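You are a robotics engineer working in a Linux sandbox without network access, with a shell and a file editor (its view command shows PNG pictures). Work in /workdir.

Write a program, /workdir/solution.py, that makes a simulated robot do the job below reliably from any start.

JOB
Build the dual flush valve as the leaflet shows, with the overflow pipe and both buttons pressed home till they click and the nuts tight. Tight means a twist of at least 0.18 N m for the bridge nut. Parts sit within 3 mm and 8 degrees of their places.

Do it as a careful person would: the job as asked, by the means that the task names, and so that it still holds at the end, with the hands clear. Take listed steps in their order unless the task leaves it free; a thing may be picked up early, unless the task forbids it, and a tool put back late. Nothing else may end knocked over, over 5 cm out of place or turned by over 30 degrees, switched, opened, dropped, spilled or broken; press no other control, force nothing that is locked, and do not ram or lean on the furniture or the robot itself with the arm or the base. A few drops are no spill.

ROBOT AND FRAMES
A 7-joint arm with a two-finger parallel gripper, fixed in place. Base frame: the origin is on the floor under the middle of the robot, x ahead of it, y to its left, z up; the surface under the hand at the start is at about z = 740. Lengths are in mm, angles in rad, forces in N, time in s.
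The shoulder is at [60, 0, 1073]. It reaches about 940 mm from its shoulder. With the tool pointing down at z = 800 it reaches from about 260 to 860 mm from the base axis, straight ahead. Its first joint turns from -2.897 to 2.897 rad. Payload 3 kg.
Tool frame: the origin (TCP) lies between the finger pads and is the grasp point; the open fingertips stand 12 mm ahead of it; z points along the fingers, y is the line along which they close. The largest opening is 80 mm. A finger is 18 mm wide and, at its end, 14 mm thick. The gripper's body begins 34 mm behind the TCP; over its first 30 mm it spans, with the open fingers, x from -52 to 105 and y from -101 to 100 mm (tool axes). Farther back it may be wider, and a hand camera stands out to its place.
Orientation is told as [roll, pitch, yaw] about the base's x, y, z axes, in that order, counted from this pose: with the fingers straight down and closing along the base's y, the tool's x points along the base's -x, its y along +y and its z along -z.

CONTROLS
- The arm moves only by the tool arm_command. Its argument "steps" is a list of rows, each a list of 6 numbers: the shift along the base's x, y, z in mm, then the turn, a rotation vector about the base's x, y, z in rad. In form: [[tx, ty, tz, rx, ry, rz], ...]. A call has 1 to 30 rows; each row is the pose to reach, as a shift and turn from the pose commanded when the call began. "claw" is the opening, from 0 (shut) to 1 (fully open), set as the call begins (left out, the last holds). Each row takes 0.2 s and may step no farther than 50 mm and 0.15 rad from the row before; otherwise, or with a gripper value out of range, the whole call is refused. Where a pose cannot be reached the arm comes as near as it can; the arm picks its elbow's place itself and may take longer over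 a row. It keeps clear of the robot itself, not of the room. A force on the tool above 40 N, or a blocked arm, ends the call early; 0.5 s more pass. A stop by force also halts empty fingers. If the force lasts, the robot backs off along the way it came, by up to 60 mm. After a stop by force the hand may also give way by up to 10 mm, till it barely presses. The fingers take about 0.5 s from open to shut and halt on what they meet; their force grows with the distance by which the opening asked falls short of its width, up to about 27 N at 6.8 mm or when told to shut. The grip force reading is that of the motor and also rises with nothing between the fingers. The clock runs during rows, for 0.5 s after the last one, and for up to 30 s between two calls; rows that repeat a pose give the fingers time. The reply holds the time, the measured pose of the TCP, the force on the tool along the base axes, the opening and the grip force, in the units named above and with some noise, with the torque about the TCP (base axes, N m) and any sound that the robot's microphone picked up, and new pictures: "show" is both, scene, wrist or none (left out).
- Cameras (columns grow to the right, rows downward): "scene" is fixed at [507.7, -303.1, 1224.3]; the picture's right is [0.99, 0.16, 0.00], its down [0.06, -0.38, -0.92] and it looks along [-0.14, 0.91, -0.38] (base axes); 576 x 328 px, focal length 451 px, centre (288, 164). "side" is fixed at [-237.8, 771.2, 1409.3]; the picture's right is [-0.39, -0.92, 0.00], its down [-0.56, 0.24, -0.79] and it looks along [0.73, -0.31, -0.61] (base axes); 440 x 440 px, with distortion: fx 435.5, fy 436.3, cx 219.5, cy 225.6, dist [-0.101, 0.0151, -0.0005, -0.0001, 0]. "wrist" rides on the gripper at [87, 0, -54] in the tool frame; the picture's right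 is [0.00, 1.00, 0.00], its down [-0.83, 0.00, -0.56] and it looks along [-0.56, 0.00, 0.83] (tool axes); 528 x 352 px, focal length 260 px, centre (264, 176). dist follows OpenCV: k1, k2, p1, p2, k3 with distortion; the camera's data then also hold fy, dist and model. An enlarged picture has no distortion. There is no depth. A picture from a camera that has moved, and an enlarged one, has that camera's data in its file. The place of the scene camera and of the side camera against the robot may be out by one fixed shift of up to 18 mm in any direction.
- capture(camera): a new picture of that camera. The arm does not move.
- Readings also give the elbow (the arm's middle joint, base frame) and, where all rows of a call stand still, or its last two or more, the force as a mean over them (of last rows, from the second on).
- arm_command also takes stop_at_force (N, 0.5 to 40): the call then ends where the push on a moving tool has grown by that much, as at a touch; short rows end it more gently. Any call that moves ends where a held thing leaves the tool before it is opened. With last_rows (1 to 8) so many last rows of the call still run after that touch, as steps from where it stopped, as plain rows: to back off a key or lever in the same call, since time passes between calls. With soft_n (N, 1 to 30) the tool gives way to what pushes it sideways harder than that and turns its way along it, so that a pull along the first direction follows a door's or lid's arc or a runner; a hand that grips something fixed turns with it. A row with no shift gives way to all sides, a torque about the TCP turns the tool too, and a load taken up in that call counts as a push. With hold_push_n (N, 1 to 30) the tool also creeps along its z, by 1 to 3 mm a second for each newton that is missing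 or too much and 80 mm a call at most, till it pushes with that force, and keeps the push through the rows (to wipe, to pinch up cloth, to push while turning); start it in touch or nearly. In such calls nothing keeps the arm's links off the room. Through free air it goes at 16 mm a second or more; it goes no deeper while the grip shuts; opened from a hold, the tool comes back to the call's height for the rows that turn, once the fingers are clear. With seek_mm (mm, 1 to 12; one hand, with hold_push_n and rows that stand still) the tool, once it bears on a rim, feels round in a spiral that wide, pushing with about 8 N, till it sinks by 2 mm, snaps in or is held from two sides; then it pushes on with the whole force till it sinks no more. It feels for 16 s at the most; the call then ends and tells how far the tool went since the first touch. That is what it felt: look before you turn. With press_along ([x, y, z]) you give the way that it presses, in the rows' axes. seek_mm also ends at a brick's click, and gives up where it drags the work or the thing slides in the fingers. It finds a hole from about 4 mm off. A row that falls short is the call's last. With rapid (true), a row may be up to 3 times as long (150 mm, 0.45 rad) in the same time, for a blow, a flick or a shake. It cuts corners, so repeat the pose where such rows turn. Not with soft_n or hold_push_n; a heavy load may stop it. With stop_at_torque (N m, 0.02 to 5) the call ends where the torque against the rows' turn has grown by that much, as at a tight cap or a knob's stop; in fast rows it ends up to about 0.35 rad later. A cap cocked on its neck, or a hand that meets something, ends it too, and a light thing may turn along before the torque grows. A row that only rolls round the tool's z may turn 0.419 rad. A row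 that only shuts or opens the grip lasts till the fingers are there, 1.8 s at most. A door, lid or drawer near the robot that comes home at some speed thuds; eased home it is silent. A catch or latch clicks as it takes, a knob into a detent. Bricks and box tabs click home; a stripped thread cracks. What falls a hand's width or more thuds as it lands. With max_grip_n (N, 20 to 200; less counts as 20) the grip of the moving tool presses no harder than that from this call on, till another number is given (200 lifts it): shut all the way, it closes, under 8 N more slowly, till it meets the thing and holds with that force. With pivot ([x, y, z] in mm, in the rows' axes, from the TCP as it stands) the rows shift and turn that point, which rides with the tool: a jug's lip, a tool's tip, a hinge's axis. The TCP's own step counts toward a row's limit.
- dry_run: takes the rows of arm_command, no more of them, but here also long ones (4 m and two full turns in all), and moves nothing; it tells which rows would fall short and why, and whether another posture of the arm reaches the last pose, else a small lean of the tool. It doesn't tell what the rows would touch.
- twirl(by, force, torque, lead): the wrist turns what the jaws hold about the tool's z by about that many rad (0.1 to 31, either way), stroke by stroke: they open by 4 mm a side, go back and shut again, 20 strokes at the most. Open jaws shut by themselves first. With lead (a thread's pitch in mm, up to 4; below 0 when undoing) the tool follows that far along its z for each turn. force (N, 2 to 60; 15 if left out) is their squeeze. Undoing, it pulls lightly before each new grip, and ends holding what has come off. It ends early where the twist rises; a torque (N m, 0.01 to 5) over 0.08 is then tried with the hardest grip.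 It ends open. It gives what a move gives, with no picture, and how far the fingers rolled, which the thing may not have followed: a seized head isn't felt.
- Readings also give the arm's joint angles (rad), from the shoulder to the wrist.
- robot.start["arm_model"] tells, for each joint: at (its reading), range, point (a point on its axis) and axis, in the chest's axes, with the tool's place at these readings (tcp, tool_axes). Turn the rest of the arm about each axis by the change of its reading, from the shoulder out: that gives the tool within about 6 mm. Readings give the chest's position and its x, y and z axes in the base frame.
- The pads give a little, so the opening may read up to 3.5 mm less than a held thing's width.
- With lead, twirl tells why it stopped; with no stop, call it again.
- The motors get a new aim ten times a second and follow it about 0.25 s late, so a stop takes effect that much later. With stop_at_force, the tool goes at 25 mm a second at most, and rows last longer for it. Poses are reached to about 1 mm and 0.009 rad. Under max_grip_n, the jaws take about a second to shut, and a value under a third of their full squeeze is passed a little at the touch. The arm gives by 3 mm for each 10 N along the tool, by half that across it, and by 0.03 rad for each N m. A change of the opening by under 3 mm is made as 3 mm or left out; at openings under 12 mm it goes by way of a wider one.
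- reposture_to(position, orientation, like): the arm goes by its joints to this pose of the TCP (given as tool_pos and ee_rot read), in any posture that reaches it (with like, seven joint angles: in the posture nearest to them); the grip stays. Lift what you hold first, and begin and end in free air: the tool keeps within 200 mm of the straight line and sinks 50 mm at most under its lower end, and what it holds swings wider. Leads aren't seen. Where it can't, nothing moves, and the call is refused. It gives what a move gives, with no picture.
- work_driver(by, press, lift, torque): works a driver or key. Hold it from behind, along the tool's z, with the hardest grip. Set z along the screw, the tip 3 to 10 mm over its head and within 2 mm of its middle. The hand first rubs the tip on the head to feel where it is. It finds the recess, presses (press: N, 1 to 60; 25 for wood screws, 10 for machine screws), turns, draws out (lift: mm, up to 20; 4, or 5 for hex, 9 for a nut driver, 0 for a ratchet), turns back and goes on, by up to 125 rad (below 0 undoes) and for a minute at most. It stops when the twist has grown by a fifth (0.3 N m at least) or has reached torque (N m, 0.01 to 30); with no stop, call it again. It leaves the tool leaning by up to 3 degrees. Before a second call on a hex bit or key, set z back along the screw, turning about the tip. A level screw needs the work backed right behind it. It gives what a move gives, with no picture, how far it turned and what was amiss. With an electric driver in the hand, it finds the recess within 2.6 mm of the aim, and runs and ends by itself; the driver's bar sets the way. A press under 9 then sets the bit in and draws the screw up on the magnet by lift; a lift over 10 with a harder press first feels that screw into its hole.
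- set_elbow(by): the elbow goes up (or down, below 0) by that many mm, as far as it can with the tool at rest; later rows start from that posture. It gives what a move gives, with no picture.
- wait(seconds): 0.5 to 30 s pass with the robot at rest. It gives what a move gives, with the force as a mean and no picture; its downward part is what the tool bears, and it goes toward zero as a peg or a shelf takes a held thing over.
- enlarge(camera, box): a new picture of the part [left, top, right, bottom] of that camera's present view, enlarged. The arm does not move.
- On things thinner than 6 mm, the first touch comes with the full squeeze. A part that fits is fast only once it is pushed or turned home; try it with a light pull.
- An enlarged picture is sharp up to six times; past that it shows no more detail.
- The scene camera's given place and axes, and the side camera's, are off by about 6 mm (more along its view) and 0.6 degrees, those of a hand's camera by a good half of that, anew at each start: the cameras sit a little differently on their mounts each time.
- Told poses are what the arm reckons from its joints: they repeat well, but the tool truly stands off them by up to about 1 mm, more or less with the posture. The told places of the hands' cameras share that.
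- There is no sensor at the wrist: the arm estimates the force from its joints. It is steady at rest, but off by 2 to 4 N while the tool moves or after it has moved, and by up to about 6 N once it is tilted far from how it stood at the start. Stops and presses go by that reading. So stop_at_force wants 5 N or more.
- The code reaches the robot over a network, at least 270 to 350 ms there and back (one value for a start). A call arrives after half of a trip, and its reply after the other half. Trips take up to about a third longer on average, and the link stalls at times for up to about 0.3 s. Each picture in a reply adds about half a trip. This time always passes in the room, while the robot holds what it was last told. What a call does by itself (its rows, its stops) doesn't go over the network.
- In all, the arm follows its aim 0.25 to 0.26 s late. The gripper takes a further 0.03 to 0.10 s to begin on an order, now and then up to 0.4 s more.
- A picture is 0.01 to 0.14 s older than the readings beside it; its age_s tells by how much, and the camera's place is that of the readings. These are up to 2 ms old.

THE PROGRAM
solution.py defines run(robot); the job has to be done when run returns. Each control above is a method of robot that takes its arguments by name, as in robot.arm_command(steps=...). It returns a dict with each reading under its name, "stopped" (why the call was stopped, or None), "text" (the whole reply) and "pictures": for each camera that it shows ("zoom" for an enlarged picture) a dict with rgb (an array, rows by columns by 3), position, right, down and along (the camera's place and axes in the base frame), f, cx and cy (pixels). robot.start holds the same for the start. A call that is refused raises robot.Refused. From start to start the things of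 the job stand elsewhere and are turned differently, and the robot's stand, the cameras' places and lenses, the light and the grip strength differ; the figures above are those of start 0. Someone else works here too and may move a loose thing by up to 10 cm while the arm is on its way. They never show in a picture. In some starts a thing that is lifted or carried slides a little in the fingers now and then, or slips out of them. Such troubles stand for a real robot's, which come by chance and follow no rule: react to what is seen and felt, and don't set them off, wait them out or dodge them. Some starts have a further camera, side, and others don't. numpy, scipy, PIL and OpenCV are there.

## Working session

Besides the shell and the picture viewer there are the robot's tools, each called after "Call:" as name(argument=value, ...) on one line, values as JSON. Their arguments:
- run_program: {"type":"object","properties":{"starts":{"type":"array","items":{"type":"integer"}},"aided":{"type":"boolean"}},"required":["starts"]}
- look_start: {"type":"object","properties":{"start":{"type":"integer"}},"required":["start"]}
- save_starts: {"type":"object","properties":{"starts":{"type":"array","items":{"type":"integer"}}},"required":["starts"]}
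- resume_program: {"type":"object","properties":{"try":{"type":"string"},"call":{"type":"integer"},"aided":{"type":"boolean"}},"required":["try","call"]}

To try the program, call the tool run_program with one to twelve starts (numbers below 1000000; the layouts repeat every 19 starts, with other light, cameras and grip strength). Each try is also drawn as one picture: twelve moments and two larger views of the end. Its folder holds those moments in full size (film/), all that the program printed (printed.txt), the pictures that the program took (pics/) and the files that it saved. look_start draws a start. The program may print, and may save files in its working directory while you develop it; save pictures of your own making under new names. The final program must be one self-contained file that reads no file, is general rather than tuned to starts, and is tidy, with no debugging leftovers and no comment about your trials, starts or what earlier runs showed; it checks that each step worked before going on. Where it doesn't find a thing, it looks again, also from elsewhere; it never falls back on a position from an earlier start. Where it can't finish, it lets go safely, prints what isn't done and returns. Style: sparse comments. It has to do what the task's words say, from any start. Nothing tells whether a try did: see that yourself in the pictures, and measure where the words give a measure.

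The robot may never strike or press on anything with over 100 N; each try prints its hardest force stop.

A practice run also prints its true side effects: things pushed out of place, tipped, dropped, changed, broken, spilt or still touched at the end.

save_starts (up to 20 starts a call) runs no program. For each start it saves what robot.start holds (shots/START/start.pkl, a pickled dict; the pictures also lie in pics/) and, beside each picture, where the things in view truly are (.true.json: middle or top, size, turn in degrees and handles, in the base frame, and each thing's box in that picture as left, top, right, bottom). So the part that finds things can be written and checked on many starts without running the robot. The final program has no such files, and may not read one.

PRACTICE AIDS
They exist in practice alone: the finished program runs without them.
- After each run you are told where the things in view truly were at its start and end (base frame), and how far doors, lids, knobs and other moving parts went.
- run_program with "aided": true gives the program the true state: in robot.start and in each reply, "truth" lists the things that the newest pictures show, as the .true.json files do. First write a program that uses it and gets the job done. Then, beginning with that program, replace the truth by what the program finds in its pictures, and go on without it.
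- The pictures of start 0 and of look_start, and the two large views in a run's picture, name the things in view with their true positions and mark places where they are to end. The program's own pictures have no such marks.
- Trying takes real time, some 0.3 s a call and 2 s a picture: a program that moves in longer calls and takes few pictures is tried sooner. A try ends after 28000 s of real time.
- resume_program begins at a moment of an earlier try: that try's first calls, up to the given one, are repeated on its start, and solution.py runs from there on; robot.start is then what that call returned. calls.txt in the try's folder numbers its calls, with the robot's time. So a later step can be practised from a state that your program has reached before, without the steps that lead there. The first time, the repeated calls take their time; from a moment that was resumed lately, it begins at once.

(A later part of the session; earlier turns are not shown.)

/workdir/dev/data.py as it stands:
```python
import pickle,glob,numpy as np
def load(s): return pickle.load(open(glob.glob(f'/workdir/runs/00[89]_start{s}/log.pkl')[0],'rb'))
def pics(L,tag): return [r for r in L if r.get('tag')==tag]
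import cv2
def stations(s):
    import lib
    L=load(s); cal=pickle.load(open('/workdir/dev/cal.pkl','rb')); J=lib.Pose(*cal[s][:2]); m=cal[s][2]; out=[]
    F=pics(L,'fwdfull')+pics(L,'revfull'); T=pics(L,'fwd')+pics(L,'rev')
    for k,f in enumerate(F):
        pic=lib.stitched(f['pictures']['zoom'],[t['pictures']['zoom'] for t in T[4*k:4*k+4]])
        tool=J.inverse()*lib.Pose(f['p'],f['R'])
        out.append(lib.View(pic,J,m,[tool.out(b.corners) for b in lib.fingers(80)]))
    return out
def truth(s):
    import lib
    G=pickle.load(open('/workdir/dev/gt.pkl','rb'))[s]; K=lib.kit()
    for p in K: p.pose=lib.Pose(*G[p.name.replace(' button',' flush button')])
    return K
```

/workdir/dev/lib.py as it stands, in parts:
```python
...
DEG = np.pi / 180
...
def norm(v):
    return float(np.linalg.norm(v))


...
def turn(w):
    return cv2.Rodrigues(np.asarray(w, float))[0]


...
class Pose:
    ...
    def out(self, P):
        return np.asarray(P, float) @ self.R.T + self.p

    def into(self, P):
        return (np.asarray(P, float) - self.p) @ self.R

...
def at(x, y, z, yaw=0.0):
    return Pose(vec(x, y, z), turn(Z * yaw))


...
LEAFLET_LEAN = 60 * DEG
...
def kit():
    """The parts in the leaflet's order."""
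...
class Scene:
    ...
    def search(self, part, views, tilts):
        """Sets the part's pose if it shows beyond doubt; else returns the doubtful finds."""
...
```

```bash
cd /workdir/dev; cat p5_plan.py
```

```text
# ---------------------------------------------------------------- planning

HAND = [Box((-25, 25), (-102, 102), (-64, -34)), Box((-32, 32), (-102, 102), (-100, -64)),
        Box((-53, -25), (-20, 20), (-88, -35)), Box((68, 106), (-15, 15), (-78, -35)),
        Box((25, 76), (-9, 9), (-96, -56)), Box((-46, 46), (-46, 46), (-230, -100)),
        Box((-36, 36), (-102, 102), (-170, -100))]
HAND_SKIN = np.vstack([box.skin(14) for box in HAND[:4]])
PALM, ARM_RADIUS = 34.0, 62.0
# Room left for whatever stands beside the board.
KEEP_OUT = np.vstack([Box((side * x, side * 480), (-210, 150), (z - 1, z)).skin(12)
                      for side in (1, -1) for x, z in ((348, 42), (392, 72))])
FIXTURE = np.vstack([BLOCK.skin(4), PEG.skin(4)])
STAND_SKIN = np.vstack([piece.skin(4) for piece in WHOLE_STAND.pieces])
LEAFLET_SKIN = LEAFLET.pieces[0].skin(8)
STANDOFF, LIFT, HOVER, ABOVE_PARTS = 50.0, 30.0, 22.0, 120.0
DIRECT, REGRASP, ONE_REGRASP, TWO_REGRASPS = 0, 50, 85, 185
SPOTS = np.array([(x, y, 0.0) for x in range(-280, 281, 20) for y in range(-150, 51, 20)])


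@cache
def finger_skin(width):
    return np.vstack([box.skin(4) for box in fingers(width)[::3]] + [box.corners for box in fingers(width)])


@cache
def hand_bounds(width):
    boxes = fingers(width)[:3] + HAND
    return np.array([[box.lo, box.hi] for box in boxes], np.float32).transpose(1, 2, 0)[..., None]


def nearest(P, point):
    """The level distance of the nearest of the points."""
    return np.hypot(*(P - point)[:, :2].T).min(initial=np.inf)


class Room:
    """What the hand must keep clear of."""

    def __init__(self, shoulder, *clouds):
        self.shoulder, self.points = shoulder, np.vstack(clouds)
        self.columns = np.ascontiguousarray(self.points.T, np.float32)
        self.known_holds = {}

    def gap(self, tool, width, load=None, most=12.0):
        """The least distance of the hand and of what it holds from the room, up to most."""
        P = tool.R.T.astype(np.float32) @ (self.columns - tool.p[:, None].astype(np.float32))
        gap = most
        if load is not None:
            close = np.abs(P - load.centre[:, None].astype(np.float32)).max(0) < load.shape.reach + most
            gap = load.distance(P[:, close].T).min(initial=gap)
        x, y, z = P[0], np.abs(P[1], out=P[1]), P[2]
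        body = (z < most - PALM) & (y < 102 + most) & ((abs(x) < 53 + most) | (abs(x - 53) < 53 + most) & (y < 30))
        P = P[:, body | (z < 12 + most) & (abs(x) < 11 + most) & (y < width / 2 + 26 + most)]
        lo, hi = hand_bounds(round(width))
        d = np.maximum(lo - P[:, None], P[:, None] - hi)
        return float((np.sqrt((np.maximum(d, 0) ** 2).sum(0)) + np.minimum(d.max(0), 0)).min(initial=gap))

    def arm_gap(self, tool):
        _, _, wrist, forearm = posture(tool, self.shoulder)
        # The forearm holds the wrist from one side.
        fork = wrist + 75 * unit(np.cross(forearm, tool.axis))
        balls = np.float32([tool.p - HAND_LENGTH * tool.axis, wrist, (wrist + fork) / 2, fork, fork - 80 * forearm])
        return min(((self.columns - p[:, None]) ** 2).sum(0).min() for p in balls) ** 0.5 - ARM_RADIUS

    def cost(self, poses, width, least=1.8, enough=np.inf):
        """How tight and how awkward these poses are; the reckoning ends early at enough."""
        cost = strain(poses[0], self.shoulder) + 0.5 * angle(poses[0].axis, -Z) / DEG
        gap = min(8.0, height(poses[0].out(HAND_SKIN)) - 0.5)

        def total():
            return cost + 90 / max(gap, least) + barrier(least - gap)

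        for pose in poses:
            if total() >= enough:
                return total()
            gap = self.gap(pose, width, most=gap)
        far = strain(poses[-1], self.shoulder)
        return total() + (far if far > RULED_OUT else 0) + barrier(-self.arm_gap(poses[0]) / 3)

    def admits(self, part, held):
        """Whether the part can go to its place as it is held, with room to spare."""
        if not may_fit(part, held):
            return False
        key = part, *np.round(held.axis * 25), *np.round(held.p / 3)
        if key not in self.known_holds:
            self.known_holds[key] = next(fittings(self, part, held, 2.5), None) is not None
        return self.known_holds[key]

    def headroom(self, pose, width, load=None, heights=range(30, 200, 6)):
        """The least gap on the way straight up."""
        return min(self.gap(pose.moved(Z * z), width, load, 8) for z in heights)

    def backed_out(self, pose, width, load=None):
        """The pose, drawn aside from under anything that overhangs the hand or its load."""
        feet = [pose]
        if self.headroom(pose, width, load) > 5:
            return pose
        for way in bearing(pose.axis) + np.arange(0, 360, 30) * DEG:
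            steps = (pose.moved(shift * heading(way)) for shift in range(8, 97, 8))
            feet += takewhile(lambda foot: self.headroom(foot, width, load, (0, 10, 20)) > 2, steps)
        return max(feet, key=lambda foot: self.headroom(foot, width, load) - norm(foot.p - pose.p) / 12)

    def lets_through(self, grasp):
        """Whether the hand can come down to the grasp and rise from it."""
        ends = grasp.before, grasp.tool.moved(LIFT * Z)
        return all(self.headroom(self.backed_out(pose, grasp.width), grasp.width) > 2 for pose in ends)

    def route(self, start, goal, width, load=None):
        """The corners of the lowest free way up, across and down, or None."""
        feet = [self.backed_out(pose, width, load) for pose in (start, goal)]
        for lift in range(0, 300, 15):
            z = max(start.p[2], goal.p[2]) + lift
            a, b = (pose.moved(Z * (z - pose.p[2])) for pose in feet)
            way = course(a, b, self.shoulder, 14, 0.1)
            margin = 14 if lift else max(6, min(self.gap(pose, width, load, 15) for pose in (start, goal)) - 1)
            if all(self.gap(pose, width, load, margin) >= margin and height(pose.out(HAND_SKIN)) > 20
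                   and self.arm_gap(pose) > 10 for pose in way[::5] + way):
                return [feet[0], a, b, feet[1], goal]
        return None


@dataclass
class Grasp:
    tool: Pose
    girth: float
    width: float
    direct: bool
    cost: float

    @property
    def before(self):
        return self.tool.moved(-STANDOFF * self.tool.axis)


# A hold is told by: spin about the part's axis, pitch against it, skew, height on the part,
# shift across and between the pads, and the spare opening. A pitch of None takes the part by its ends.
HOLD_PLAY = vec(4 * DEG, 3 * DEG, 3 * DEG, 2, 1.2, 0.7, 1)


def holds(part, pose):
    low, high = part.band
    spins = np.arange(0, 360, 10) * DEG + bearing(pose.R[2]) if part.shape.round else (0, np.pi)
    heights = [part.grip - 1.5, *np.arange(max((low + high) / 2, high - 24), low + 2, -max(8, (high - low) / 4))]
    for size in range(0, 181, 5):
        for pitch, z, spin in product({size, -size}, heights if size else [part.grip - 3], spins):
            yield False, vec(spin, pitch * DEG, 0, z, 0, 0, 14)
    if part.shape is ROD:
        for spin, pitch in product(spins, (0, np.pi)):
            yield True, vec(spin, pitch, 0, part.shape.middle[2], 0, 0, 14)


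def judge(room, part, pose, by_ends, hold, enough, most):
    """The grasp for that hold, with the cost of taking it and of what is then left to do."""
    spin, pitch, skew, z, across, between, spare = hold
    R = pose.R @ turn(Z * spin) @ DOWNWARD @ turn(Y * pitch if not by_ends else X * np.pi / 2 * np.cos(pitch))
    R = R @ turn(Z * skew)
    roll, girth = abs(R[2, 1]), part.shape.hi[2] if by_ends else part.girth
    if R[2, 2] > -0.6 or roll > 0.42 or abs(skew) > 9 * DEG or not 5 <= spare <= 14:
        return None
    centre = pose.out(part.shape.middle if by_ends else Z * z)
    width = girth + round(spare)
    tool = Pose(centre + R @ vec(across, between, -3), R)
    cost = 20 * roll + 2 * abs(skew) / DEG + 3 * abs(between) + abs(across) + 0.1 * max(0, part.grip - z)
    fits = may_fit(part, tool.inverse() * pose)
    cost += 1.2 * angle(tool.axis, -pose.axis) / DEG if fits and part.shape is not ROD else 0
    left = DIRECT if fits else REGRASP
    if left > most or cost + left + 16 + 0.5 * angle(tool.axis, -Z) / DEG >= enough:
        return None
    tool = tool.moved(Z * max(0.0, 1.9 - min(height(tool.out(finger_skin(w))) for w in (width, girth))))
    left = effort(room, part, tool.inverse() * pose, girth)
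    if left > most:
        return None
    line = centre + grid(2, 1, R[:, 0], R[:, 2])[::3] if by_ends else pose.out(np.outer(np.arange(*part.band) + 0.5, Z))
    x, _, z = tool.into(line).T
    covered = ((abs(x) < 7) & (z > -5) & (z < 10.5)).sum()
    own = Room(room.shoulder, pose.out(part.shape.points)).gap(tool, width, most=6)
    cost += left + 60 / np.clip(covered, 1, 12) + 12 / max(own, 1)
    cost += barrier((1 if part.shape is SEAL else 5) - covered) + barrier(1.2 - own)
    way = [tool.moved(d) for d in (0 * Z, 15 * Z, 35 * Z, -20 * tool.axis, -STANDOFF * tool.axis)]
    return Grasp(tool, girth, width, left == DIRECT, cost + room.cost(way, width, enough=enough - cost))


def best_grasp(room, part, pose, most, patient):
    """The best grasp of the part with no more than that effort left after it, or None."""
    found = []
    for by_ends, hold in holds(part, pose):
        best = found[0][0].cost if found else np.inf
        grasp = judge(room, part, pose, by_ends, hold, best if best < EASY else np.inf, most)
        if grasp is not None:
            found = sorted(found + [(grasp, by_ends, hold)], key=lambda f: f[0].cost)[:12]
    chance = np.random.default_rng(0)

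    def improved(grasp, by_ends, hold, steps):
        for size in np.linspace(1.5, 0.2, steps):
            trial = hold + size * HOLD_PLAY * chance.normal(size=7) * (chance.random(7) < 0.5)
            trial[0] = trial[0] if part.shape.round else hold[0]
            trial[6] = min(trial[6], 14) if grasp.cost < RULED_OUT else chance.uniform(5, 14)
            better = judge(room, part, pose, by_ends, trial, grasp.cost, most)
            if better is not None and better.cost < grasp.cost:
                grasp, hold = better, trial
        return grasp, by_ends, hold

    for steps, enough in ((150, EASY), (1000, RULED_OUT))[:1 + patient]:
        if found and found[0][0].cost >= enough:
            found = sorted((improved(*f, steps) for f in found), key=lambda f: f[0].cost)
    return next((grasp for grasp, *_ in found if grasp.cost < RULED_OUT and room.lets_through(grasp)), None)


def plan(room, part, pose):
    """The best grasp of the part, or None. Those that leave less to do are sought first."""
    grasps = []
    for patient, most in product((False, True), (DIRECT, ONE_REGRASP, TWO_REGRASPS)):
        if all(grasp.cost > most and not patient for grasp in grasps):
            grasps += filter(None, [best_grasp(room, part, pose, most, patient)])
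    return min(grasps, key=lambda grasp: grasp.cost, default=None)


def squared(part, held, girth):
    """The part's pose in the tool's frame once the pads have turned it square and centred it."""
    if part.shape.round:
        normal = unit(Y - held.axis[1] * held.axis) if girth == part.girth else held.axis
    else:
        normal = held.R[:, 1]
    held = held.turned(swing(normal * np.sign(normal[1]), Y), 0 * Z)
    return held.moved(-Y * held.out(part.shape.middle)[1])


def may_fit(part, held, slack=0.0):
    """Whether the part is held straight enough for its place; held is its pose in the tool's frame."""
    return angle(held.axis, -Z) < slack + DEG * {ROD: 52, PIPE: 11, BRIDGE: 11}.get(part.shape, 16)


def fittings(room, part, held, least):
    """Ever better poses in which to let the part go at its place."""
    best = RULED_OUT
    for spin in np.arange(0, 360, 6 if part.shape.round else 180) * DEG:
        tool = part.place * at(0, 0, 0, spin) * held.inverse()
        if not part.seat.p[:2].any():
            # The stem stays clear of the palm. Collars drop the rest of the way; the tube drives the seal home.
            tip = tool.into(VALVE.pose.out(Z * part.tip))[2] - 11 * np.sin(angle(tool.axis, -Z))
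            tool = tool.moved(Z * max(0, (16 if part.shape is SEAL else 4) - PALM - tip) / -tool.axis[2])
        rise = part.tip + HOVER - (tool * held).p[2]
        cost = room.cost([tool.moved(Z * z) for z in np.linspace(0, rise, 5)], part.girth + 8, least, best)
        if cost < best:
            best = cost
            yield tool


def fitting(room, part, held):
    """The best pose in which to let the part go at its place, or None."""
    return [None, *fittings(room, part, held, 1.2)][-1] if may_fit(part, held, 4 * DEG) else None


def from_above(room, point, width):
    """The best pose with the fingers straight down at the point."""
    poses = [Pose(point, hand_attitude(yaw)) for yaw in np.arange(0, 360, 10) * DEG]
    return min(poses, key=lambda pose: room.cost([pose.moved(Z * z) for z in (0, 20, 40)], width, 1.2))


def release(part, held, girth, lying, leeway=1.0):
    """How to hold the tool over level ground so that the part, let go, comes to rest upright or lying.
    Returns the tool's pose and a cost for what the part has left to turn and fall, or None."""
    radius, length = part.shape.hi[1:]
    slack = {NUT: 24, TUBE: 13, PIPE: 6, ROD: 1}.get(part.shape, 32) * DEG
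    slack = leeway * (min(20 * DEG, 0.7 * np.arctan2(length / 2, radius)) if lying else slack)
    most_drop = 15 * leeway if lying and length < 16 else 0
    axis = DOWNWARD @ held.axis
    fault = swing(axis, unit(level(axis)) if lying else Z)
    ways = []
    for left in np.arange(max(0, norm(fault) - 48 * DEG), min(slack, norm(fault)) + 1e-6, 3 * DEG):
        R = turn(fault - unit(fault) * left) @ DOWNWARD
        load = Body(part.shape, Pose(0 * Z, R) * held)
        tool = Pose(-Z * load.points[:, 2].min() - level(load.centre), R)
        clearance = min(tool.out(finger_skin(girth + 8))[:, 2].min(), tool.out(HAND_SKIN)[:, 2].min() - 3)
        if clearance > 4 - 3 * leeway:
            return tool, left / DEG
        if 3 - clearance < most_drop:
            ways.append((tool.moved(Z * (3 - clearance)), left / DEG + 2 * (3 - clearance)))
    return min(ways, key=lambda way: way[1], default=None)


def effort(room, part, held, girth):
    """What is still to do with the part held so, in the units of Room.cost."""
    if room.admits(part, held):
        return DIRECT
    upright = part.shape is not ROD and release(part, held, girth, False)
    if upright:
        return REGRASP + upright[1]
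    lying = part.shape.round and part.shape is not SEAL and release(part, held, girth, True)
    if lying:
        return ONE_REGRASP if part.shape is ROD else TWO_REGRASPS - 50 + lying[1]
    return np.inf


def open_spots(room, radius):
    """Places on the board with the most room round them, in easy reach."""
    things = room.points[room.points[:, 2] > 2]
    free = np.array([nearest(things, spot) for spot in SPOTS])
    merit = np.minimum(free, 110) - 0.3 * abs(np.hypot(*(SPOTS - room.shoulder)[:, :2].T) - 590)
    spots = []
    for k in np.argsort(-merit):
        if free[k] > radius + 15 and all(norm(SPOTS[k] - spot) > 70 for spot in spots):
            spots.append(SPOTS[k])
    return spots[:6]


def setting_down(room, part, held, girth, aside=False):
    """The tool's pose for setting the part down so that it can be taken better, and where it will rest."""
    aims = [(False, DIRECT)] if part.shape is not ROD or aside else []
    for lying, most in aims + [(True, DIRECT if part.shape is ROD else ONE_REGRASP), (True, TWO_REGRASPS)]:
        way = release(part, held, girth, lying) or release(part, held, girth, lying, 1.25)
        if way is None:
            continue
        poses = [at(*spot, yaw) * way[0] for spot in open_spots(room, part.shape.reach)
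                 for yaw in np.arange(0, 360, 30) * DEG]
        costs = [room.cost([pose, pose.moved(Z * 40)], girth + 8, 1.0) + 0.2 * k for k, pose in enumerate(poses)]
        best, found = (np.inf, None), 0
        for k in np.argsort(costs)[:20]:
            if costs[k] > RULED_OUT or found > 3 * lying:
                break
            load = poses[k] * held
            # A lying tube is propped up by its flange.
            axis = unit(level(load.axis)) - 0.13 * Z * (part.shape is TUBE) if lying else Z
            R = turn(swing(load.axis, axis)) @ load.R
            rest = centred(part.shape, resting(part.shape, R, load.out(part.shape.middle)[None])[0], R).pose
            grasp = best_grasp(room, part, rest, most, False)
            if grasp is not None:
                found += 1
                best = min(best, (grasp.cost + costs[k], (poses[k], rest)), key=lambda option: option[0])
        if found:
            return best[1]
    return None


# A stroke of the shut fingertips pushes a part from the side or drags it by its top.
# It is told by its bearing and length, its offset from the part's middle, and the hand's attitude.
STROKE_LIMITS = vec(-np.pi, 20, -0.4, -np.pi, 0, -np.pi), vec(np.pi, 130, 0.4, np.pi, 62 * DEG, np.pi)
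STROKE_PLAY = vec(8 * DEG, 8, 0.1, 6 * DEG, 4 * DEG, 10 * DEG)


def crowding(room, point):
    """The cost of a part's lying at the point."""
    z = room.points[:, 2]
    low, tall = (nearest(room.points[z > level_z], point) for level_z in (floor(point) + 2, 45))
    remote = max(0, nearest(SPOTS, point) - 15) + max(0, norm(level(point - room.shoulder)) - 820)
    return max(0, 70 - low) + 2 * max(0, 80 - tall) + 2 * remote


def pushing(room, body, R, d, offset, steps):
    """The tool's poses for a push, and a cost that rules it out if the fingers can't get behind the body."""
    own, tips = Room(room.shoulder, body.points), finger_skin(0)
    tool = Pose(body.centre + offset * np.cross(Z, d) - 8 * R[:, 2], R)
    for back in np.arange(8, body.shape.reach + 30, 4):
        start = tool.moved(-back * d)
        if own.gap(start.moved(Z * (2 - height(start.out(tips)))), 0, most=3) >= 3:
            break
    start = start.moved(Z * (2 - min(height(start.out(tips) + step) for step in steps)))
    gap = min(own.gap(start.moved(-s * start.axis), 0) for s in (0, 8, 20, STANDOFF))
    poses = [start] + [start.moved(step + 4 * d) for step in steps[1:]]
    return poses, barrier(own.gap(start.moved(10 * d), 0) + 2) + barrier(2 - gap)


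def dragging(body, R, d, offset, steps):
    """The tool's poses for a drag, and a cost that rules it out if the ground isn't level.
    What lies on its side is dragged along its axis, by the back of its top: it slides or falls flat."""
    tips, P = finger_skin(0) @ R.T, body.points
    toe = tips[tips[:, 2] < tips[:, 2].min() + 1].mean(0)
    summit, lying = P[:, 2].max(), norm(level(body.pose.axis))
    top = level(P[P[:, 2] > summit - 1].mean(0) + (0.3 * offset - 3.5 * lying) * d) + Z * summit
    askew = lying - abs(d @ body.pose.axis)
    return [Pose(top - toe + step, R) for step in steps], 40 + 500 * askew + barrier(np.ptp(floor(top + steps)))


def judge_stroke(room, body, drag, stroke, enough):
    """The cost of that stroke, and the tool's poses along it."""
    way, length, offset, *attitude = stroke
    d, R, reach = heading(way), hand_attitude(*attitude), body.shape.reach
    steps = np.outer(np.linspace(0, length, int(length / 12) + 2), d)
    end = body.centre + steps[-1]
    cost = crowding(room, end) + 30 * abs(offset) + (0 if drag else 20 * abs(np.sin(2 * (way - attitude[0]))))
    cost += barrier(10 * abs(R[2, 1]) - 4.2) + barrier(nearest(SPOTS, end) - max(nearest(SPOTS, body.centre), 30))
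    if cost >= enough:
        return np.inf, None
    things = room.points[(room.points[:, 2] > 2) & (np.abs(room.points - body.centre).max(1) < reach + length)]
    gaps = [body.distance(things - step).min(initial=1) for step in steps]
    cost += barrier(gaps[0] - min(gaps) - 1)
    if cost >= enough:
        return np.inf, None
    poses, more = (dragging(body, R, d, offset * reach, steps) if drag else
                   pushing(room, body, R, d, offset * reach, steps))
    in_and_out = [pose.moved(-s * pose.axis) for pose in (poses[0], poses[-1]) for s in (20, STANDOFF)]
    return cost + more + room.cost(poses + in_and_out, 0, 1.5, enough - cost - more), poses


def best_stroke(room, body, drag):
    """The cost of the best stroke that brings the body toward the open, and the tool's poses along it."""
    chance, found = np.random.default_rng(0), []
    for stroke in chance.uniform(*STROKE_LIMITS, (3000, 6)):
        cost, poses = judge_stroke(room, body, drag, stroke, found[-1][0] if len(found) == 10 else np.inf)
        found = sorted(found + [(cost, poses, stroke)], key=lambda f: f[0])[:10]
    for size, k in product(np.linspace(1.5, 0.2, 200), range(10)):
        stroke = found[k][2] + size * STROKE_PLAY * chance.normal(size=6) * (chance.random(6) < 0.5)
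        stroke[[1, 2, 4]] = stroke.clip(*STROKE_LIMITS)[[1, 2, 4]]
        found[k] = min(found[k], (*judge_stroke(room, body, drag, stroke, found[k][0]), stroke), key=lambda f: f[0])
    return min(found, key=lambda f: f[0])[:2]
```

View /workdir/runs/044_start230/film.png

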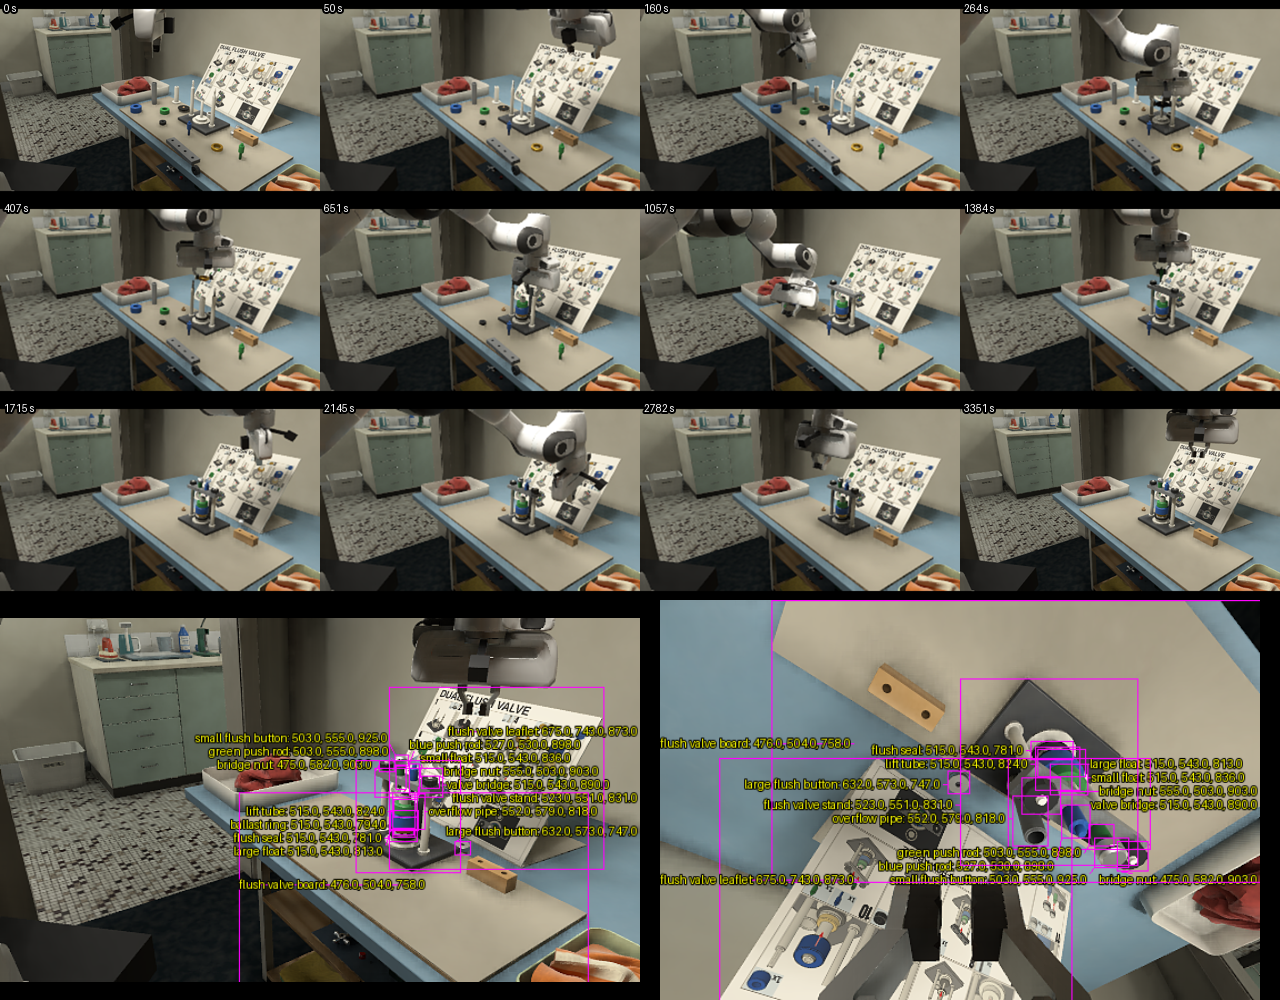

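View /workdir/runs/044_start234/film.png

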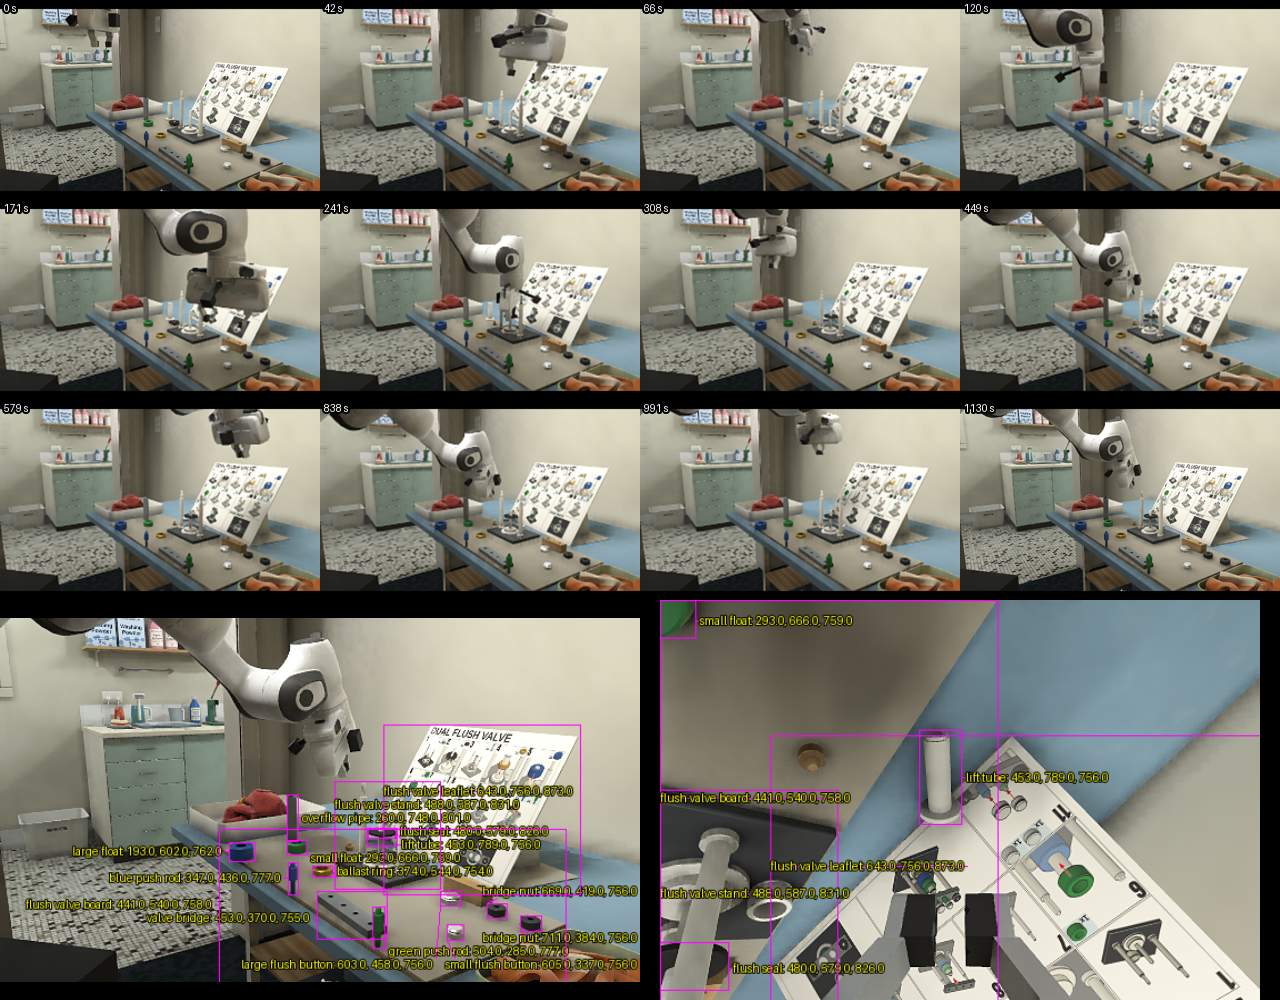

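```bash
cd /workdir/dev; cat g0.py; echo ----; cat g4.py; echo ----; cat d2.py; echo ----; sed -n '/^# The jig/,$p' p1_shapes.py; nproc; ls g*.py r*.py
```

```text
from lib import *
from data import *
import time,sys
cal=pickle.load(open('cal.pkl','rb')); LF=pickle.load(open('leaf.pkl','rb'))
for s in map(int,sys.argv[1:]):
    K=truth(s); sh=Pose(*cal[s][:2]).into([60,0,1073]); leaf=Pose(*LF[s]).moved(3*Z); t0=time.time(); line=[]
    for p in K:
        room=Room(sh,FIXTURE,STAND_SKIN,KEEP_OUT[(KEEP_OUT[:,0]<0)|(KEEP_OUT[:,1]<45)],leaf.out(LEAFLET_SKIN),*[q.body.points for q in K if q is not p]); txt=p.name.split()[0][0]+p.name.split()[-1][:3]+':'; pose=p.pose
        if pose.axis[2]>.999 and p.shape is not SEAL: pose=Pose(vec(*pose.p[:2],0 if pose.p[2]>-4 else -9),pose.R)
        for n in range(4):
            g=plan(room,p,pose)
            if not g: txt+='FAIL'; break
            held=g.tool.inverse()*pose; sl=angle(held.axis,-Z)
            txt+='[l%.0f p%.0f g%.0f c%.0f%s]'%(angle(g.tool.axis,-Z)/DEG,sl/DEG,room.gap(g.tool,g.width),g.cost,' ax'*bool(g.girth!=p.girth)) if sl>.05 or g.cost>45 or txt[-1]!=':' else ''
            if fitting(room,p,held): break
            r=setting_down(room,p,held,g.girth)
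            if not r: txt+='NOSET'; break
            tool,pose=r
            txt+='>(%.0f,%.0f l%.0f t%.0f)'%(*pose.p[:2],angle(tool.axis,-Z)/DEG,angle((tool*held).axis,Z)/DEG)
        p.pose=p.place; p.fitted=True
        if txt[-1]!=':': line.append(txt)
    print('%2d'%s,'%2.0fs'%(time.time()-t0),*line,flush=True)
----
from lib import *
from data import *
import lib,time,sys
np.set_printoptions(precision=0,suppress=True)
cal=pickle.load(open('cal.pkl','rb')); LF=pickle.load(open('leaf.pkl','rb'))
def case(n):
    rng=np.random.default_rng(n); s=int(rng.integers(19)); K=kit(); k=int(rng.choice([0,1,2,3,4,5,7,8,9,10,11,12])); p=K[k]
    sh=Pose(*cal[s][:2]).into([60,0,1073]); leaf=Pose(*LF[s]).moved(3*Z)
    for q in K[:k]: q.fitted=True
    room=Room(sh,FIXTURE,STAND_SKIN,KEEP_OUT[(KEEP_OUT[:,0]<0)|(KEEP_OUT[:,1]<45)],leaf.out(LEAFLET_SKIN),*[q.body.points for q in K[:k]])
    u=rng.random(); tilt=90 if p.shape in(ROD,PIPE) or p.shape is TUBE and u<.6 else 0 if u<.7 or p.shape in (SEAL,TUBE) else 90 if u<.85 else 180
    if p.shape is TUBE and tilt: tilt=97
    while True:
        R=turn(tilt*DEG*heading(rng.uniform(0,7))); c=vec(rng.uniform(-125,125),rng.uniform(-95,70),0)
        b=centred(p.shape,resting(p.shape,R,c[None])[0],R)
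        if b.points[:,2].min()>floor(c)+2 or b.distance(room.points).min()<0: continue
        if b.distance(room.points).min()<15 or floor(c)>5: return s,p,b.pose,room,tilt
if __name__=='__main__':
  for n in map(int,sys.argv[1:]):
    s,p,pose,room,tilt=case(n); t0=time.time(); txt='%d L%d %s %s t%d:'%(n,s,p.name,Body(p.shape,pose).centre,tilt)
    for _ in range(3):
        g=None
        for most in (DIRECT,ONE_REGRASP,TWO_REGRASPS):
            g=g or best_grasp(room,p,pose,most,False)
        if g: txt+=' grasp l%.0f c%.0f'%(angle(g.tool.axis,-Z)/DEG,g.cost); break
        r=nudging(room,Body(p.shape,pose))
        if not r: txt+=' FAIL'; break
        d=r[1].p-r[0].p; b=Body(p.shape,pose.moved(d-4*unit(d))); b=centred(p.shape,resting(p.shape,pose.R,b.centre[None])[0],pose.R); pose=b.pose
        txt+=' push l%.0f %s'%(angle(r[0].axis,-Z)/DEG,b.centre)
    print(txt,'%.0fs'%(time.time()-t0),flush=True)
----
from dbg import *
import sys
def offline(path, shoulder_base=(60,0,1073)):
    S=pickle.load(open(path,'rb'))
    class A: pass
    a=A(); a.frame=at(0,0,0); a.mount=np.zeros(6); a.shoulder=Pose(*S['frame']).into(shoulder_base); a.work_in=lambda f:None
    sc=Scene(a); restore(sc,S); return sc
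if __name__=='__main__':
    sc=offline('/workdir/runs/021_start6/state132.pkl'); show(sc); print(sc.arm.shoulder)
    p=sc.parts[1]; room=sc.room(p)
    import lib
    found=[]
    for e,h in holds(p,p.pose):
        g=judge(room,p,p.pose,e,h,np.inf,np.inf)
        if g and g.cost<RULED_OUT: found.append((g.cost,h,g))
    found.sort(key=lambda f:f[0])
    for c,h,g in found[:25]:
        held=g.tool.inverse()*p.pose
        print(round(c),(h[:3]/DEG).round(),h[3],may_fit(p,held),fitting(room,p,held) is not None)
----
# The jig's frame: origin on the board under the stem, x along the bridge, y to the pipe's socket.
POST_X, POST_SHOULDER, POST_TOP = 56.0, 134.3, 165.0
STEM_TOP, SEAT_TOP, BASE_TOP = 100.0, 29.5, 14.6
SOCKET_Y, SOCKET_TOP = 52.0, 33.6
TABLE_TOP = -9.0
POST = [(0, BASE_TOP), (11, BASE_TOP), (11, 21.5), (7, 21.5, 0.5), (7, POST_SHOULDER),
        (3.9, POST_SHOULDER, 0.3), (3.9, 164, 0), (3, POST_TOP), (0, POST_TOP)]
STAND = Shape(
    Lathe([(0, BASE_TOP), (33.9, BASE_TOP), (33.9, 19.5), (22.65, 19.5, 0.3), (22.65, SEAT_TOP),
           (4.95, SEAT_TOP, 0.5), (4.95, 97, 0), (3.1, STEM_TOP), (0, STEM_TOP)]),
    Lathe(POST, POST_X), Lathe(POST, -POST_X),
    Lathe([(12.3, BASE_TOP, 0), (16.5, BASE_TOP), (16.5, SOCKET_TOP), (12.3, SOCKET_TOP)], 0, SOCKET_Y))
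BASE = Box((-80, 80), (-53, 77), (0, BASE_TOP))
WHOLE_STAND = Shape(*STAND.pieces, BASE, gap=5)
ORIGIN = at(0, 0, 0)
# The stand is loose: this is where it was last seen.
VALVE = Body(WHOLE_STAND, ORIGIN)
BOARD = Box((-320, 320), (-194.5, 85.5), (TABLE_TOP, 0))
BLOCK = Box((135, 215), (26, 54), (0, 28))
PEG = Lathe([(0, 0), (9, 0), (9, 10), (4.5, 10), (4.5, 18), (0, 18)], -140, 30.4)
SEAL_REST = at(*PEG.origin[:2], 10)
LEAFLET = Shape(Box((-210, 210), (0, 297), (-6, 0)), gap=6)
LEAFLET_LEAN = 60 * DEG
ROD_X, BRIDGE_TOP = 17.0, POST_SHOULDER + 12


def turned_part(*profile, gap=2.0):
    return Shape(Lathe(profile), gap=gap)


def collar(r, h):
    return turned_part((11.5, 0), (r, 0), (r, h - 1.7, 0.5), (r - 1.45, h, 0.5), (11.5, h))


def button(r):
    return turned_part((4.3, 0), (r, 0), (r, 8.3, 0.7), (r - 1.5, 9.5, 0), (r - 1.5, 10.5, 0), (r, 11.8, 0.7),
                       (r - 2, 14), (0, 14), (0, 8), (4.3, 8, 0), gap=1.5)


SEAL = turned_part((5.25, 0, 0.3), (25.9, 0), (25.9, 5, 0.5), (5.25, 5))
TUBE = turned_part((5.45, 0), (21, 0), (21, 4.6), (11, 4.6, 0.3), (11, 77, 0.5), (9.5, 80, 0.5), (5.45, 80, 2))
PIPE = turned_part((8.55, 0), (10.4, 0), (10.4, 1.6, 0), (11.8, 1.6, 0.7), (11.8, 103.4, 0.7), (10.4, 103.4, 0),
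                   (10.4, 105), (8.55, 105))
NUT = turned_part((4.4, 0), (7.5, 0), (7.5, 4.2, 0.2), (13.5, 4.2), (13.5, 15), (4.4, 15, 2.5), gap=1.5)
ROD = turned_part((0, 0), (2.5, 0), (3.95, 2.3, 0.2), (3.95, 26, 0.2), (7.9, 26), (7.9, 47.7), (3.9, 47.7, 0.2),
                  (3.9, 54.5, 0.3), (2.7, 56, 0.5), (0, 56), gap=1.5)
BRIDGE = Shape(Box((-72, 72), (-16, 16), (0, 12)), *[Hole(4.45, x, 0, z) for z in (0, 12)
                                                      for x in (-POST_X, -ROD_X, ROD_X, POST_X)])


@dataclass(eq=False)
class Part:
    """The pads bear on the band, girth apart, with the TCP at grip.
    seat is its pose on the stand, tip the top of what guides it there: the part onto, or the stand.
    Once fitted it is on that guide, lift above its seat; locked means clicked home or tight."""

    name: str
    shape: Shape
    colour: str
    girth: float
    band: tuple
    grip: float
    seat: Pose
    tip: float
    onto: object = None
    pose: Pose = None
    fitted: bool = False
    lift: float = 0.0
    locked: bool = False
    done: bool = False

    @property
    def clicks(self):
        return self.shape is PIPE or self.colour == "chrome"

    @property
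    def proud(self):
        """How high it rests above its seat till it is pressed or screwed home."""
        return 8.0 if self.shape is NUT else 3.0 * self.clicks

    @property
    def place(self):
        return VALVE.pose * self.seat

    @property
    def body(self):
        return Body(self.shape, self.place.moved(Z * self.lift) if self.fitted else self.pose)


def kit():
    """The parts in the leaflet's order."""
    flange, tube_top = SEAT_TOP + 10.5, SEAT_TOP + 85.5
    rod_foot, rod_top = BRIDGE_TOP - 26, BRIDGE_TOP + 30
    tube = Part("lift tube", TUBE, "white", 22, (20, 77), 68, at(0, 0, SEAT_TOP + 5.5), STEM_TOP)
    bridge = Part("valve bridge", BRIDGE, "grey", 32, (0, 12), 13, at(0, 0, POST_SHOULDER), POST_TOP)
    green, blue = (Part(f"{colour} push rod", ROD, colour, 16, (26, 48), 43, at(x, 0, rod_foot), BRIDGE_TOP, bridge)
                   for colour, x in (("green", -ROD_X), ("blue", ROD_X)))
    return [
        Part("flush seal", SEAL, "black", 52, (0, 5), 8, at(0, 0, SEAT_TOP), STEM_TOP),
        tube,
        Part("ballast ring", collar(19, 11), "gold", 38, (0, 9), 13, at(0, 0, flange), tube_top, tube),
        Part("large float", collar(25, 26), "blue", 50, (0, 24), 25, at(0, 0, flange + 11.2), tube_top, tube),
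        Part("small float", collar(21, 20), "green", 42, (0, 18), 18, at(0, 0, flange + 37.4), tube_top, tube),
        Part("overflow pipe", PIPE, "grey", 24, (35, 102), 88, at(0, SOCKET_Y, BASE_TOP + 1.5), SOCKET_TOP),
        bridge,
        Part("left bridge nut", NUT, "black", 27, (4, 15), 15, at(-POST_X, 0, BRIDGE_TOP), POST_TOP),
        Part("right bridge nut", NUT, "black", 27, (4, 15), 15, at(POST_X, 0, BRIDGE_TOP), POST_TOP),
        green,
        blue,
        Part("small button", button(11), "chrome", 22, (0, 12), 14, at(-ROD_X, 0, rod_top - 7.4), rod_top, green),
        Part("large button", button(15), "chrome", 30, (0, 12), 14, at(ROD_X, 0, rod_top - 7.4), rod_top, blue)]


def fingers(width):
    steps = (9, 14, -7, 12), (10.5, 20, -15, -7), (10.5, 26, -34, -15)
    return [Box((-x, x), (side * width / 2, side * (width / 2 + y)), z) for side in (1, -1) for x, y, *z in steps]


def floor(P):
    """The height of what lies under each point."""
    z = np.where(np.hypot(P[..., 0] - PEG.origin[0], P[..., 1] - PEG.origin[1]) < PEG.radius, 10.0, TABLE_TOP)
    for box, Q in (BOARD, P), (BASE, VALVE.pose.into(P)), (BLOCK, P):
        x, y = Q[..., 0], Q[..., 1]
        over = (x > box.lo[0]) & (x < box.hi[0]) & (y > box.lo[1]) & (y < box.hi[1])
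        z = np.maximum(z, np.where(over, box.hi[2], TABLE_TOP))
    return z


def height(P):
    return float((P[:, 2] - floor(P)).min())


def resting(shape, R, spots):
    """Where the middle of the shape, turned by R, comes to rest over each spot."""
    P = (shape.points - shape.middle) @ R.T
    P = P[P[:, 2] < P[:, 2].min() + 12]
    P = P[np.argsort(P[:, 2])][::1 + len(P) // 40]
    return np.c_[spots[:, :2], (floor(P + spots[:, None]) - P[:, 2]).max(1)]
2
g0.py
g1.py
g2.py
g3.py
g4.py
g5.py
gt.py
r1.py
r10.py
r11.py
r2.py
r3.py
r4.py
r5.py
r6.py
r7.py
r8.py
r9.py
```

```bash
cd /workdir/runs/044_start230; awk '$2>1370 {printf "%s:%d:%s ", $1,$2,substr($4,1,1)} END{print ""}' calls.txt | tr ' ' '\n' | awk -F: '{ if($3==p){n++} else { if(p!="") printf "%s%d ",p,n; p=$3; n=1; if($3=="w") printf "\n[%s t%s] ",$1,$2 } } END{print ""}' | cut -c1-420; ls pics | tail -3; ls pics | wc -l
```

```text
a2 e1 a5 e3 a19 
[684 t1405] w1 a4 e2 a3 e2 a3 e1 a3 e1 a5 e1 a3 e1 a5 e3 a11 
[733 t1476] w1 a6 e2 a3 e2 a2 e1 a3 e1 a5 e1 a3 e1 a5 e3 a8 
[780 t1556] w1 a4 e2 a2 e2 a3 e1 a2 e1 a5 e1 a3 e1 a2 
[810 t1621] w1 a6 e5 a1 e5 a3 e5 a2 r1 e5 a3 e5 a1 e5 a3 e1 a3 e1 a2 e5 a2 e5 a2 r1 e5 a3 e5 a3 e5 a2 e5 a2 e1 a3 e1 a2 e1 a2 e1 a32 e1 a3 e1 a2 e5 a2 e5 a3 e5 a4 e5 a3 e5 a3 e5 a2 e1 a2 e1 a3 e1 a2 e1 a22 e1 a4 e1 a12 e1 a2 e1 a14 e1 a2 e1 a21 e1 a3 e1 a4 e5 a3 e5 a3 e5 a3 e5 a3 e5 a2 e5 a3 e1 a2 e1 a4 e1 a2 e1 a21 e1 a3 e1 a11 e1 a2 e1 a19 e1 a2 e1 
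[1236 t2579] w1 a5 e5 a2 e5 a2 r1 e5 a4 e5 a4 e5 a4 e5 a2 e1 a3 e1 
[1296 t2676] w1 a5 e5 a3 e5 a1 e5 a3 e5 a4 e5 a2 e5 a2 e1 a3 e1 
[1352 t2768] w1 a4 e5 a1 e5 a4 e5 a3 e5 a3 e5 a2 e5 a3 e1 a2 e1 a16 e1 a3 e1 a12 e1 a2 e1 
[1444 t2996] w1 a4 e5 a2 e5 a2 r1 e5 a4 e5 a4 e5 a3 e5 a3 e1 a3 e1 
[1503 t3088] w1 a3 e5 a2 e5 a2 e5 a2 e5 a4 e5 a3 e5 a2 e1 a2 e1 
[1556 t3173] w1 a4 e5 a1 e5 a2 e5 a2 e5 a1 e5 a1 e5 a2 e1 a4 e1 
[1606 t3255] w1 a4 e5 a2 e5 a3 r1 e5 a4 e5 a4 e5 a3 e5 a3 e1 a2 e1 
[1665 t3348] w1 a1 
978_zoom.png
981_zoom.json
981_zoom.png
1160
```

```bash
cd /workdir/dev; cat > s1.py <<'EOF'
import json,glob,re,sys,numpy as np
np.set_printoptions(precision=0,suppress=True)
run,ox,oy,z,lo=sys.argv[1],*map(float,sys.argv[2:6])
c=np.cos(-np.pi/4); s=np.sin(-np.pi/4); R=np.array([[c,-s],[s,c]])
fs=sorted(glob.glob(run+'/pics/*_zoom.json'),key=lambda f:int(re.search(r'(\d+)_zoom',f)[1]))
import cv2
last=None
for f in fs:
    n=int(re.search(r'(\d+)_zoom',f)[1])
    if n<lo: continue
    d=json.load(open(f))
    if d['f']<600: continue
    h,w=352,528
    ray=np.array(d['along'])+np.array(d['right'])*(w/2-d['cx'])/d['f']+np.array(d['down'])*(h/2-d['cy'])/d['f']
    p=np.array(d['position']); q=p+ray*(z-p[2])/ray[2]
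    print(n,(q[:2]-[ox,oy])@R,'d%.0f'%np.linalg.norm(q-p),end=' | ')
EOF
python3 s1.py ../runs/044_start230 515 543 750 760; echo; python3 s1.py ../runs/044_start234 480 579 756 100 | cut -c1-900
cat > sc.py <<'EOF'
from lib import *
import lib,time,sys
np.set_printoptions(precision=1,suppress=True)
def setup(stand,leaf,leaf_yaw,k,yaw=-45):
    jig=at(*stand,749,yaw*DEG); sh=jig.into([60,0,1073]); K=kit()
    for q in K[:k]: q.fitted=True
    R=turn(Z*(leaf_yaw-yaw)*DEG)@turn(X*LEAFLET_LEAN)
    c=jig.into([*leaf,873])
    return jig,sh,K,R,c
if __name__=='__main__':
    import pickle
    from data import *
    LF=pickle.load(open('leaf.pkl','rb'))
    for s in (2,6): P=Pose(*LF[s]); print(s,P.p,P.R.round(2),P.out([0,148.5,0]))
    print(setup((515,543),(675,743),-51,12)[4],setup((480,579),(643,756),-54,1)[4])
EOF
python3 sc.py; grep -n "def find_leaflet" -A32 lib.py
```

```text
763 [ 31. -80.] d178 | 776 [-53.  68.] d322 | 796 [-40.  76.] d414 | 801 [ 11. -55.] d396 | 804 [125.  40.] d304 | 808 [122.  40.] d244 | 814 [122.  41.] d146 | 842 [-91.  88.] d450 | 846 [ 41. 100.] d451 | 850 [112.  92.] d241 | 853 [111.  93.] d241 | 859 [112.  91.] d141 | 918 [112.  94.] d242 | 922 [111.  93.] d241 | 971 [ 90. 132.] d303 | 975 [ 87. 134.] d245 | 978 [ 90. 131.] d302 | 981 [ 89. 134.] d243 | 1015 [214. 104.] d250 | 1019 [219. 101.] d250 | 1070 [112. 119.] d292 | 1073 [116. 125.] d233 | 1077 [113. 119.] d293 | 1080 [116. 126.] d233 | 1104 [128.  95.] d243 | 1109 [127.  96.] d244 | 1122 [106.  95.] d293 | 1125 [106. 101.] d234 | 1141 [ 77. 102.] d235 | 1144 [77. 98.] d374 | 1166 [127.  94.] d244 | 1170 [129.  91.] d304 | 1223 [101.  96.] d293 | 1226 [101. 102.] d234 | 1231 [101.  95.] d292 | 1234 [101. 101.] d233 | 1257 [106.  97.] d241 | 1261 [103.  98.] d242 | 1273 [ 80. 100.]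 d303 | 1276 [ 78. 100.] d244 | 1297 [115.  96.] d243 | 1300 [113.  96.] d244 | 1356 [106.  96.] d293 | 1361 [107. 101.] d233 | 1413 [106.  96.] d292 | 1417 [107. 101.] d233 | 1470 [106.  96.] d293 | 1473 [107. 101.] d233 | 1490 [ 73. 100.] d242 | 1494 [76. 98.] d301 | 1508 [ 58. 103.] d235 | 1511 [59. 97.] d373 | 1566 [ 67. 105.] d233 | 1570 [66. 99.] d372 | 1621 [ 66. 105.] d233 | 1624 [66. 99.] d373 | 1669 [ 66. 105.] d233 | 1674 [67. 99.] d372 | 1731 [ 67. 105.] d234 | 1734 [ 67. 100.] d373 | 
102 [-249.   88.] d289 | 106 [-214.   96.] d287 | 111 [174.   6.] d240 | 114 [169.   4.] d241 | 118 [262. -79.] d240 | 121 [264. -84.] d239 | 126 [-144.   36.] d247 | 130 [-136.   35.] d246 | 175 [-33.  41.] d325 | 179 [25. 44.] d325 | 182 [-247.   87.] d287 | 184 [-215.   97.] d287 | 255 [-248.   88.] d288 | 260 [-215.   96.] d286 | 265 [-166.  133.] d240 | 269 [-165.  126.] d238 | 273 [-166.  132.] d239 | 279 [-166.  126.] d237 | 338 [-165.  133.] d239 | 342 [-165.  127.] d237 | 396 [-166.  134.] d240 | 402 [-165.  126.] d237 | 455 [-167.  133.] d240 | 459 [-164.  128.] d239 | 514 [-166.  134.] d241 | 518 [-164.  127.] d238 | 573 [-166.  133.] d240 | 578 [-165.  127.] d238 | 633 [-166.  134.] d241 | 637 [-165.  127.] d237 | 691 [-166.  133.] d240 | 695 [-165.  126.] d237 | 
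2 [-38. 158.  -7.] [[ 1.   0.1 -0.1]
 [-0.1  0.5 -0.9]
 [ 0.   0.9  0.5]] [-30.7 227.3 124.1]
6 [-24. 146.  -7.] [[ 1.   0.1 -0.1]
 [-0.2  0.5 -0.9]
 [ 0.   0.9  0.5]] [-12.9 214.8 124.1]
[-28.3 254.6 124. ] [ -9.9 240.4 124. ]
868:def find_leaflet(views):
869-    """The leaflet's pose: white inside its outline, the blue table outside."""
870-    t = np.linspace(-1, 1, 30)[:, None]
871-    rim = np.vstack([vec(210, 0, 0) * t, vec(210, 75, 0) + 70 * Y * t, vec(-210, 75, 0) + 70 * Y * t])
872-    outward = np.repeat([-Y, X, -X], 30, 0)
873-    best = -1, Pose(vec(0, 150, TABLE_TOP + 5), turn(X * LEAFLET_LEAN))
874-    for half, step, fan in (150, 6, np.arange(-30, 31, 2)), (8, 1, np.arange(-2, 2.1, 0.4)):
875-        start, shifts = best[1], grid(half, step)
876-        best = -1, start
877-        for yaw in fan * DEG:
878-            pose = start.turned(Z * yaw, start.p)
879-            score = np.zeros(len(shifts))
880-            for view in views:
881-                if "paper" not in view.cache:
882-                    tone = tones(view) - view.white
883-                    table = (abs(tone[..., 0] + 0.21) < 0.1) & (abs(tone[..., 1] - 0.19) < 0.11)
884-                    paper = (abs(tone[..., :2]) < 0.09).all(2) & (tone[..., 2] > -0.3)
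885-                    view.cache["paper"] = np.array([paper, table]) * (view.free > 0)
886-                gap = outward * (1 + 0.7 * step)
887-                inner, outer = (view.pixel(pose.out(rim + k * gap) + shifts[:, None]) for k in (-1, 1))
888-                hits = [gather(view.cache["paper"], k, uv.reshape(-1, 2), np.zeros((1, 2)))
889-                        for k, uv in enumerate((inner, outer))]
890-                score += (hits[0] & hits[1]).reshape(len(shifts), -1).mean(1)
891-            if score.max() > best[0]:
892-                best = score.max(), pose.moved(shifts[score.argmax()])
893-    return best[1]
894-
895-
896-# ---------------------------------------------------------------- the arm
897-
898-DOWNWARD = np.diag([-1.0, 1, -1])
899-LENS = vec(87, 0, -54)
900-LENS_AXES = np.array([[0, 1, 0], [-0.8274, 0, -0.5617], [-0.5617, 0, 0.8274]])
```

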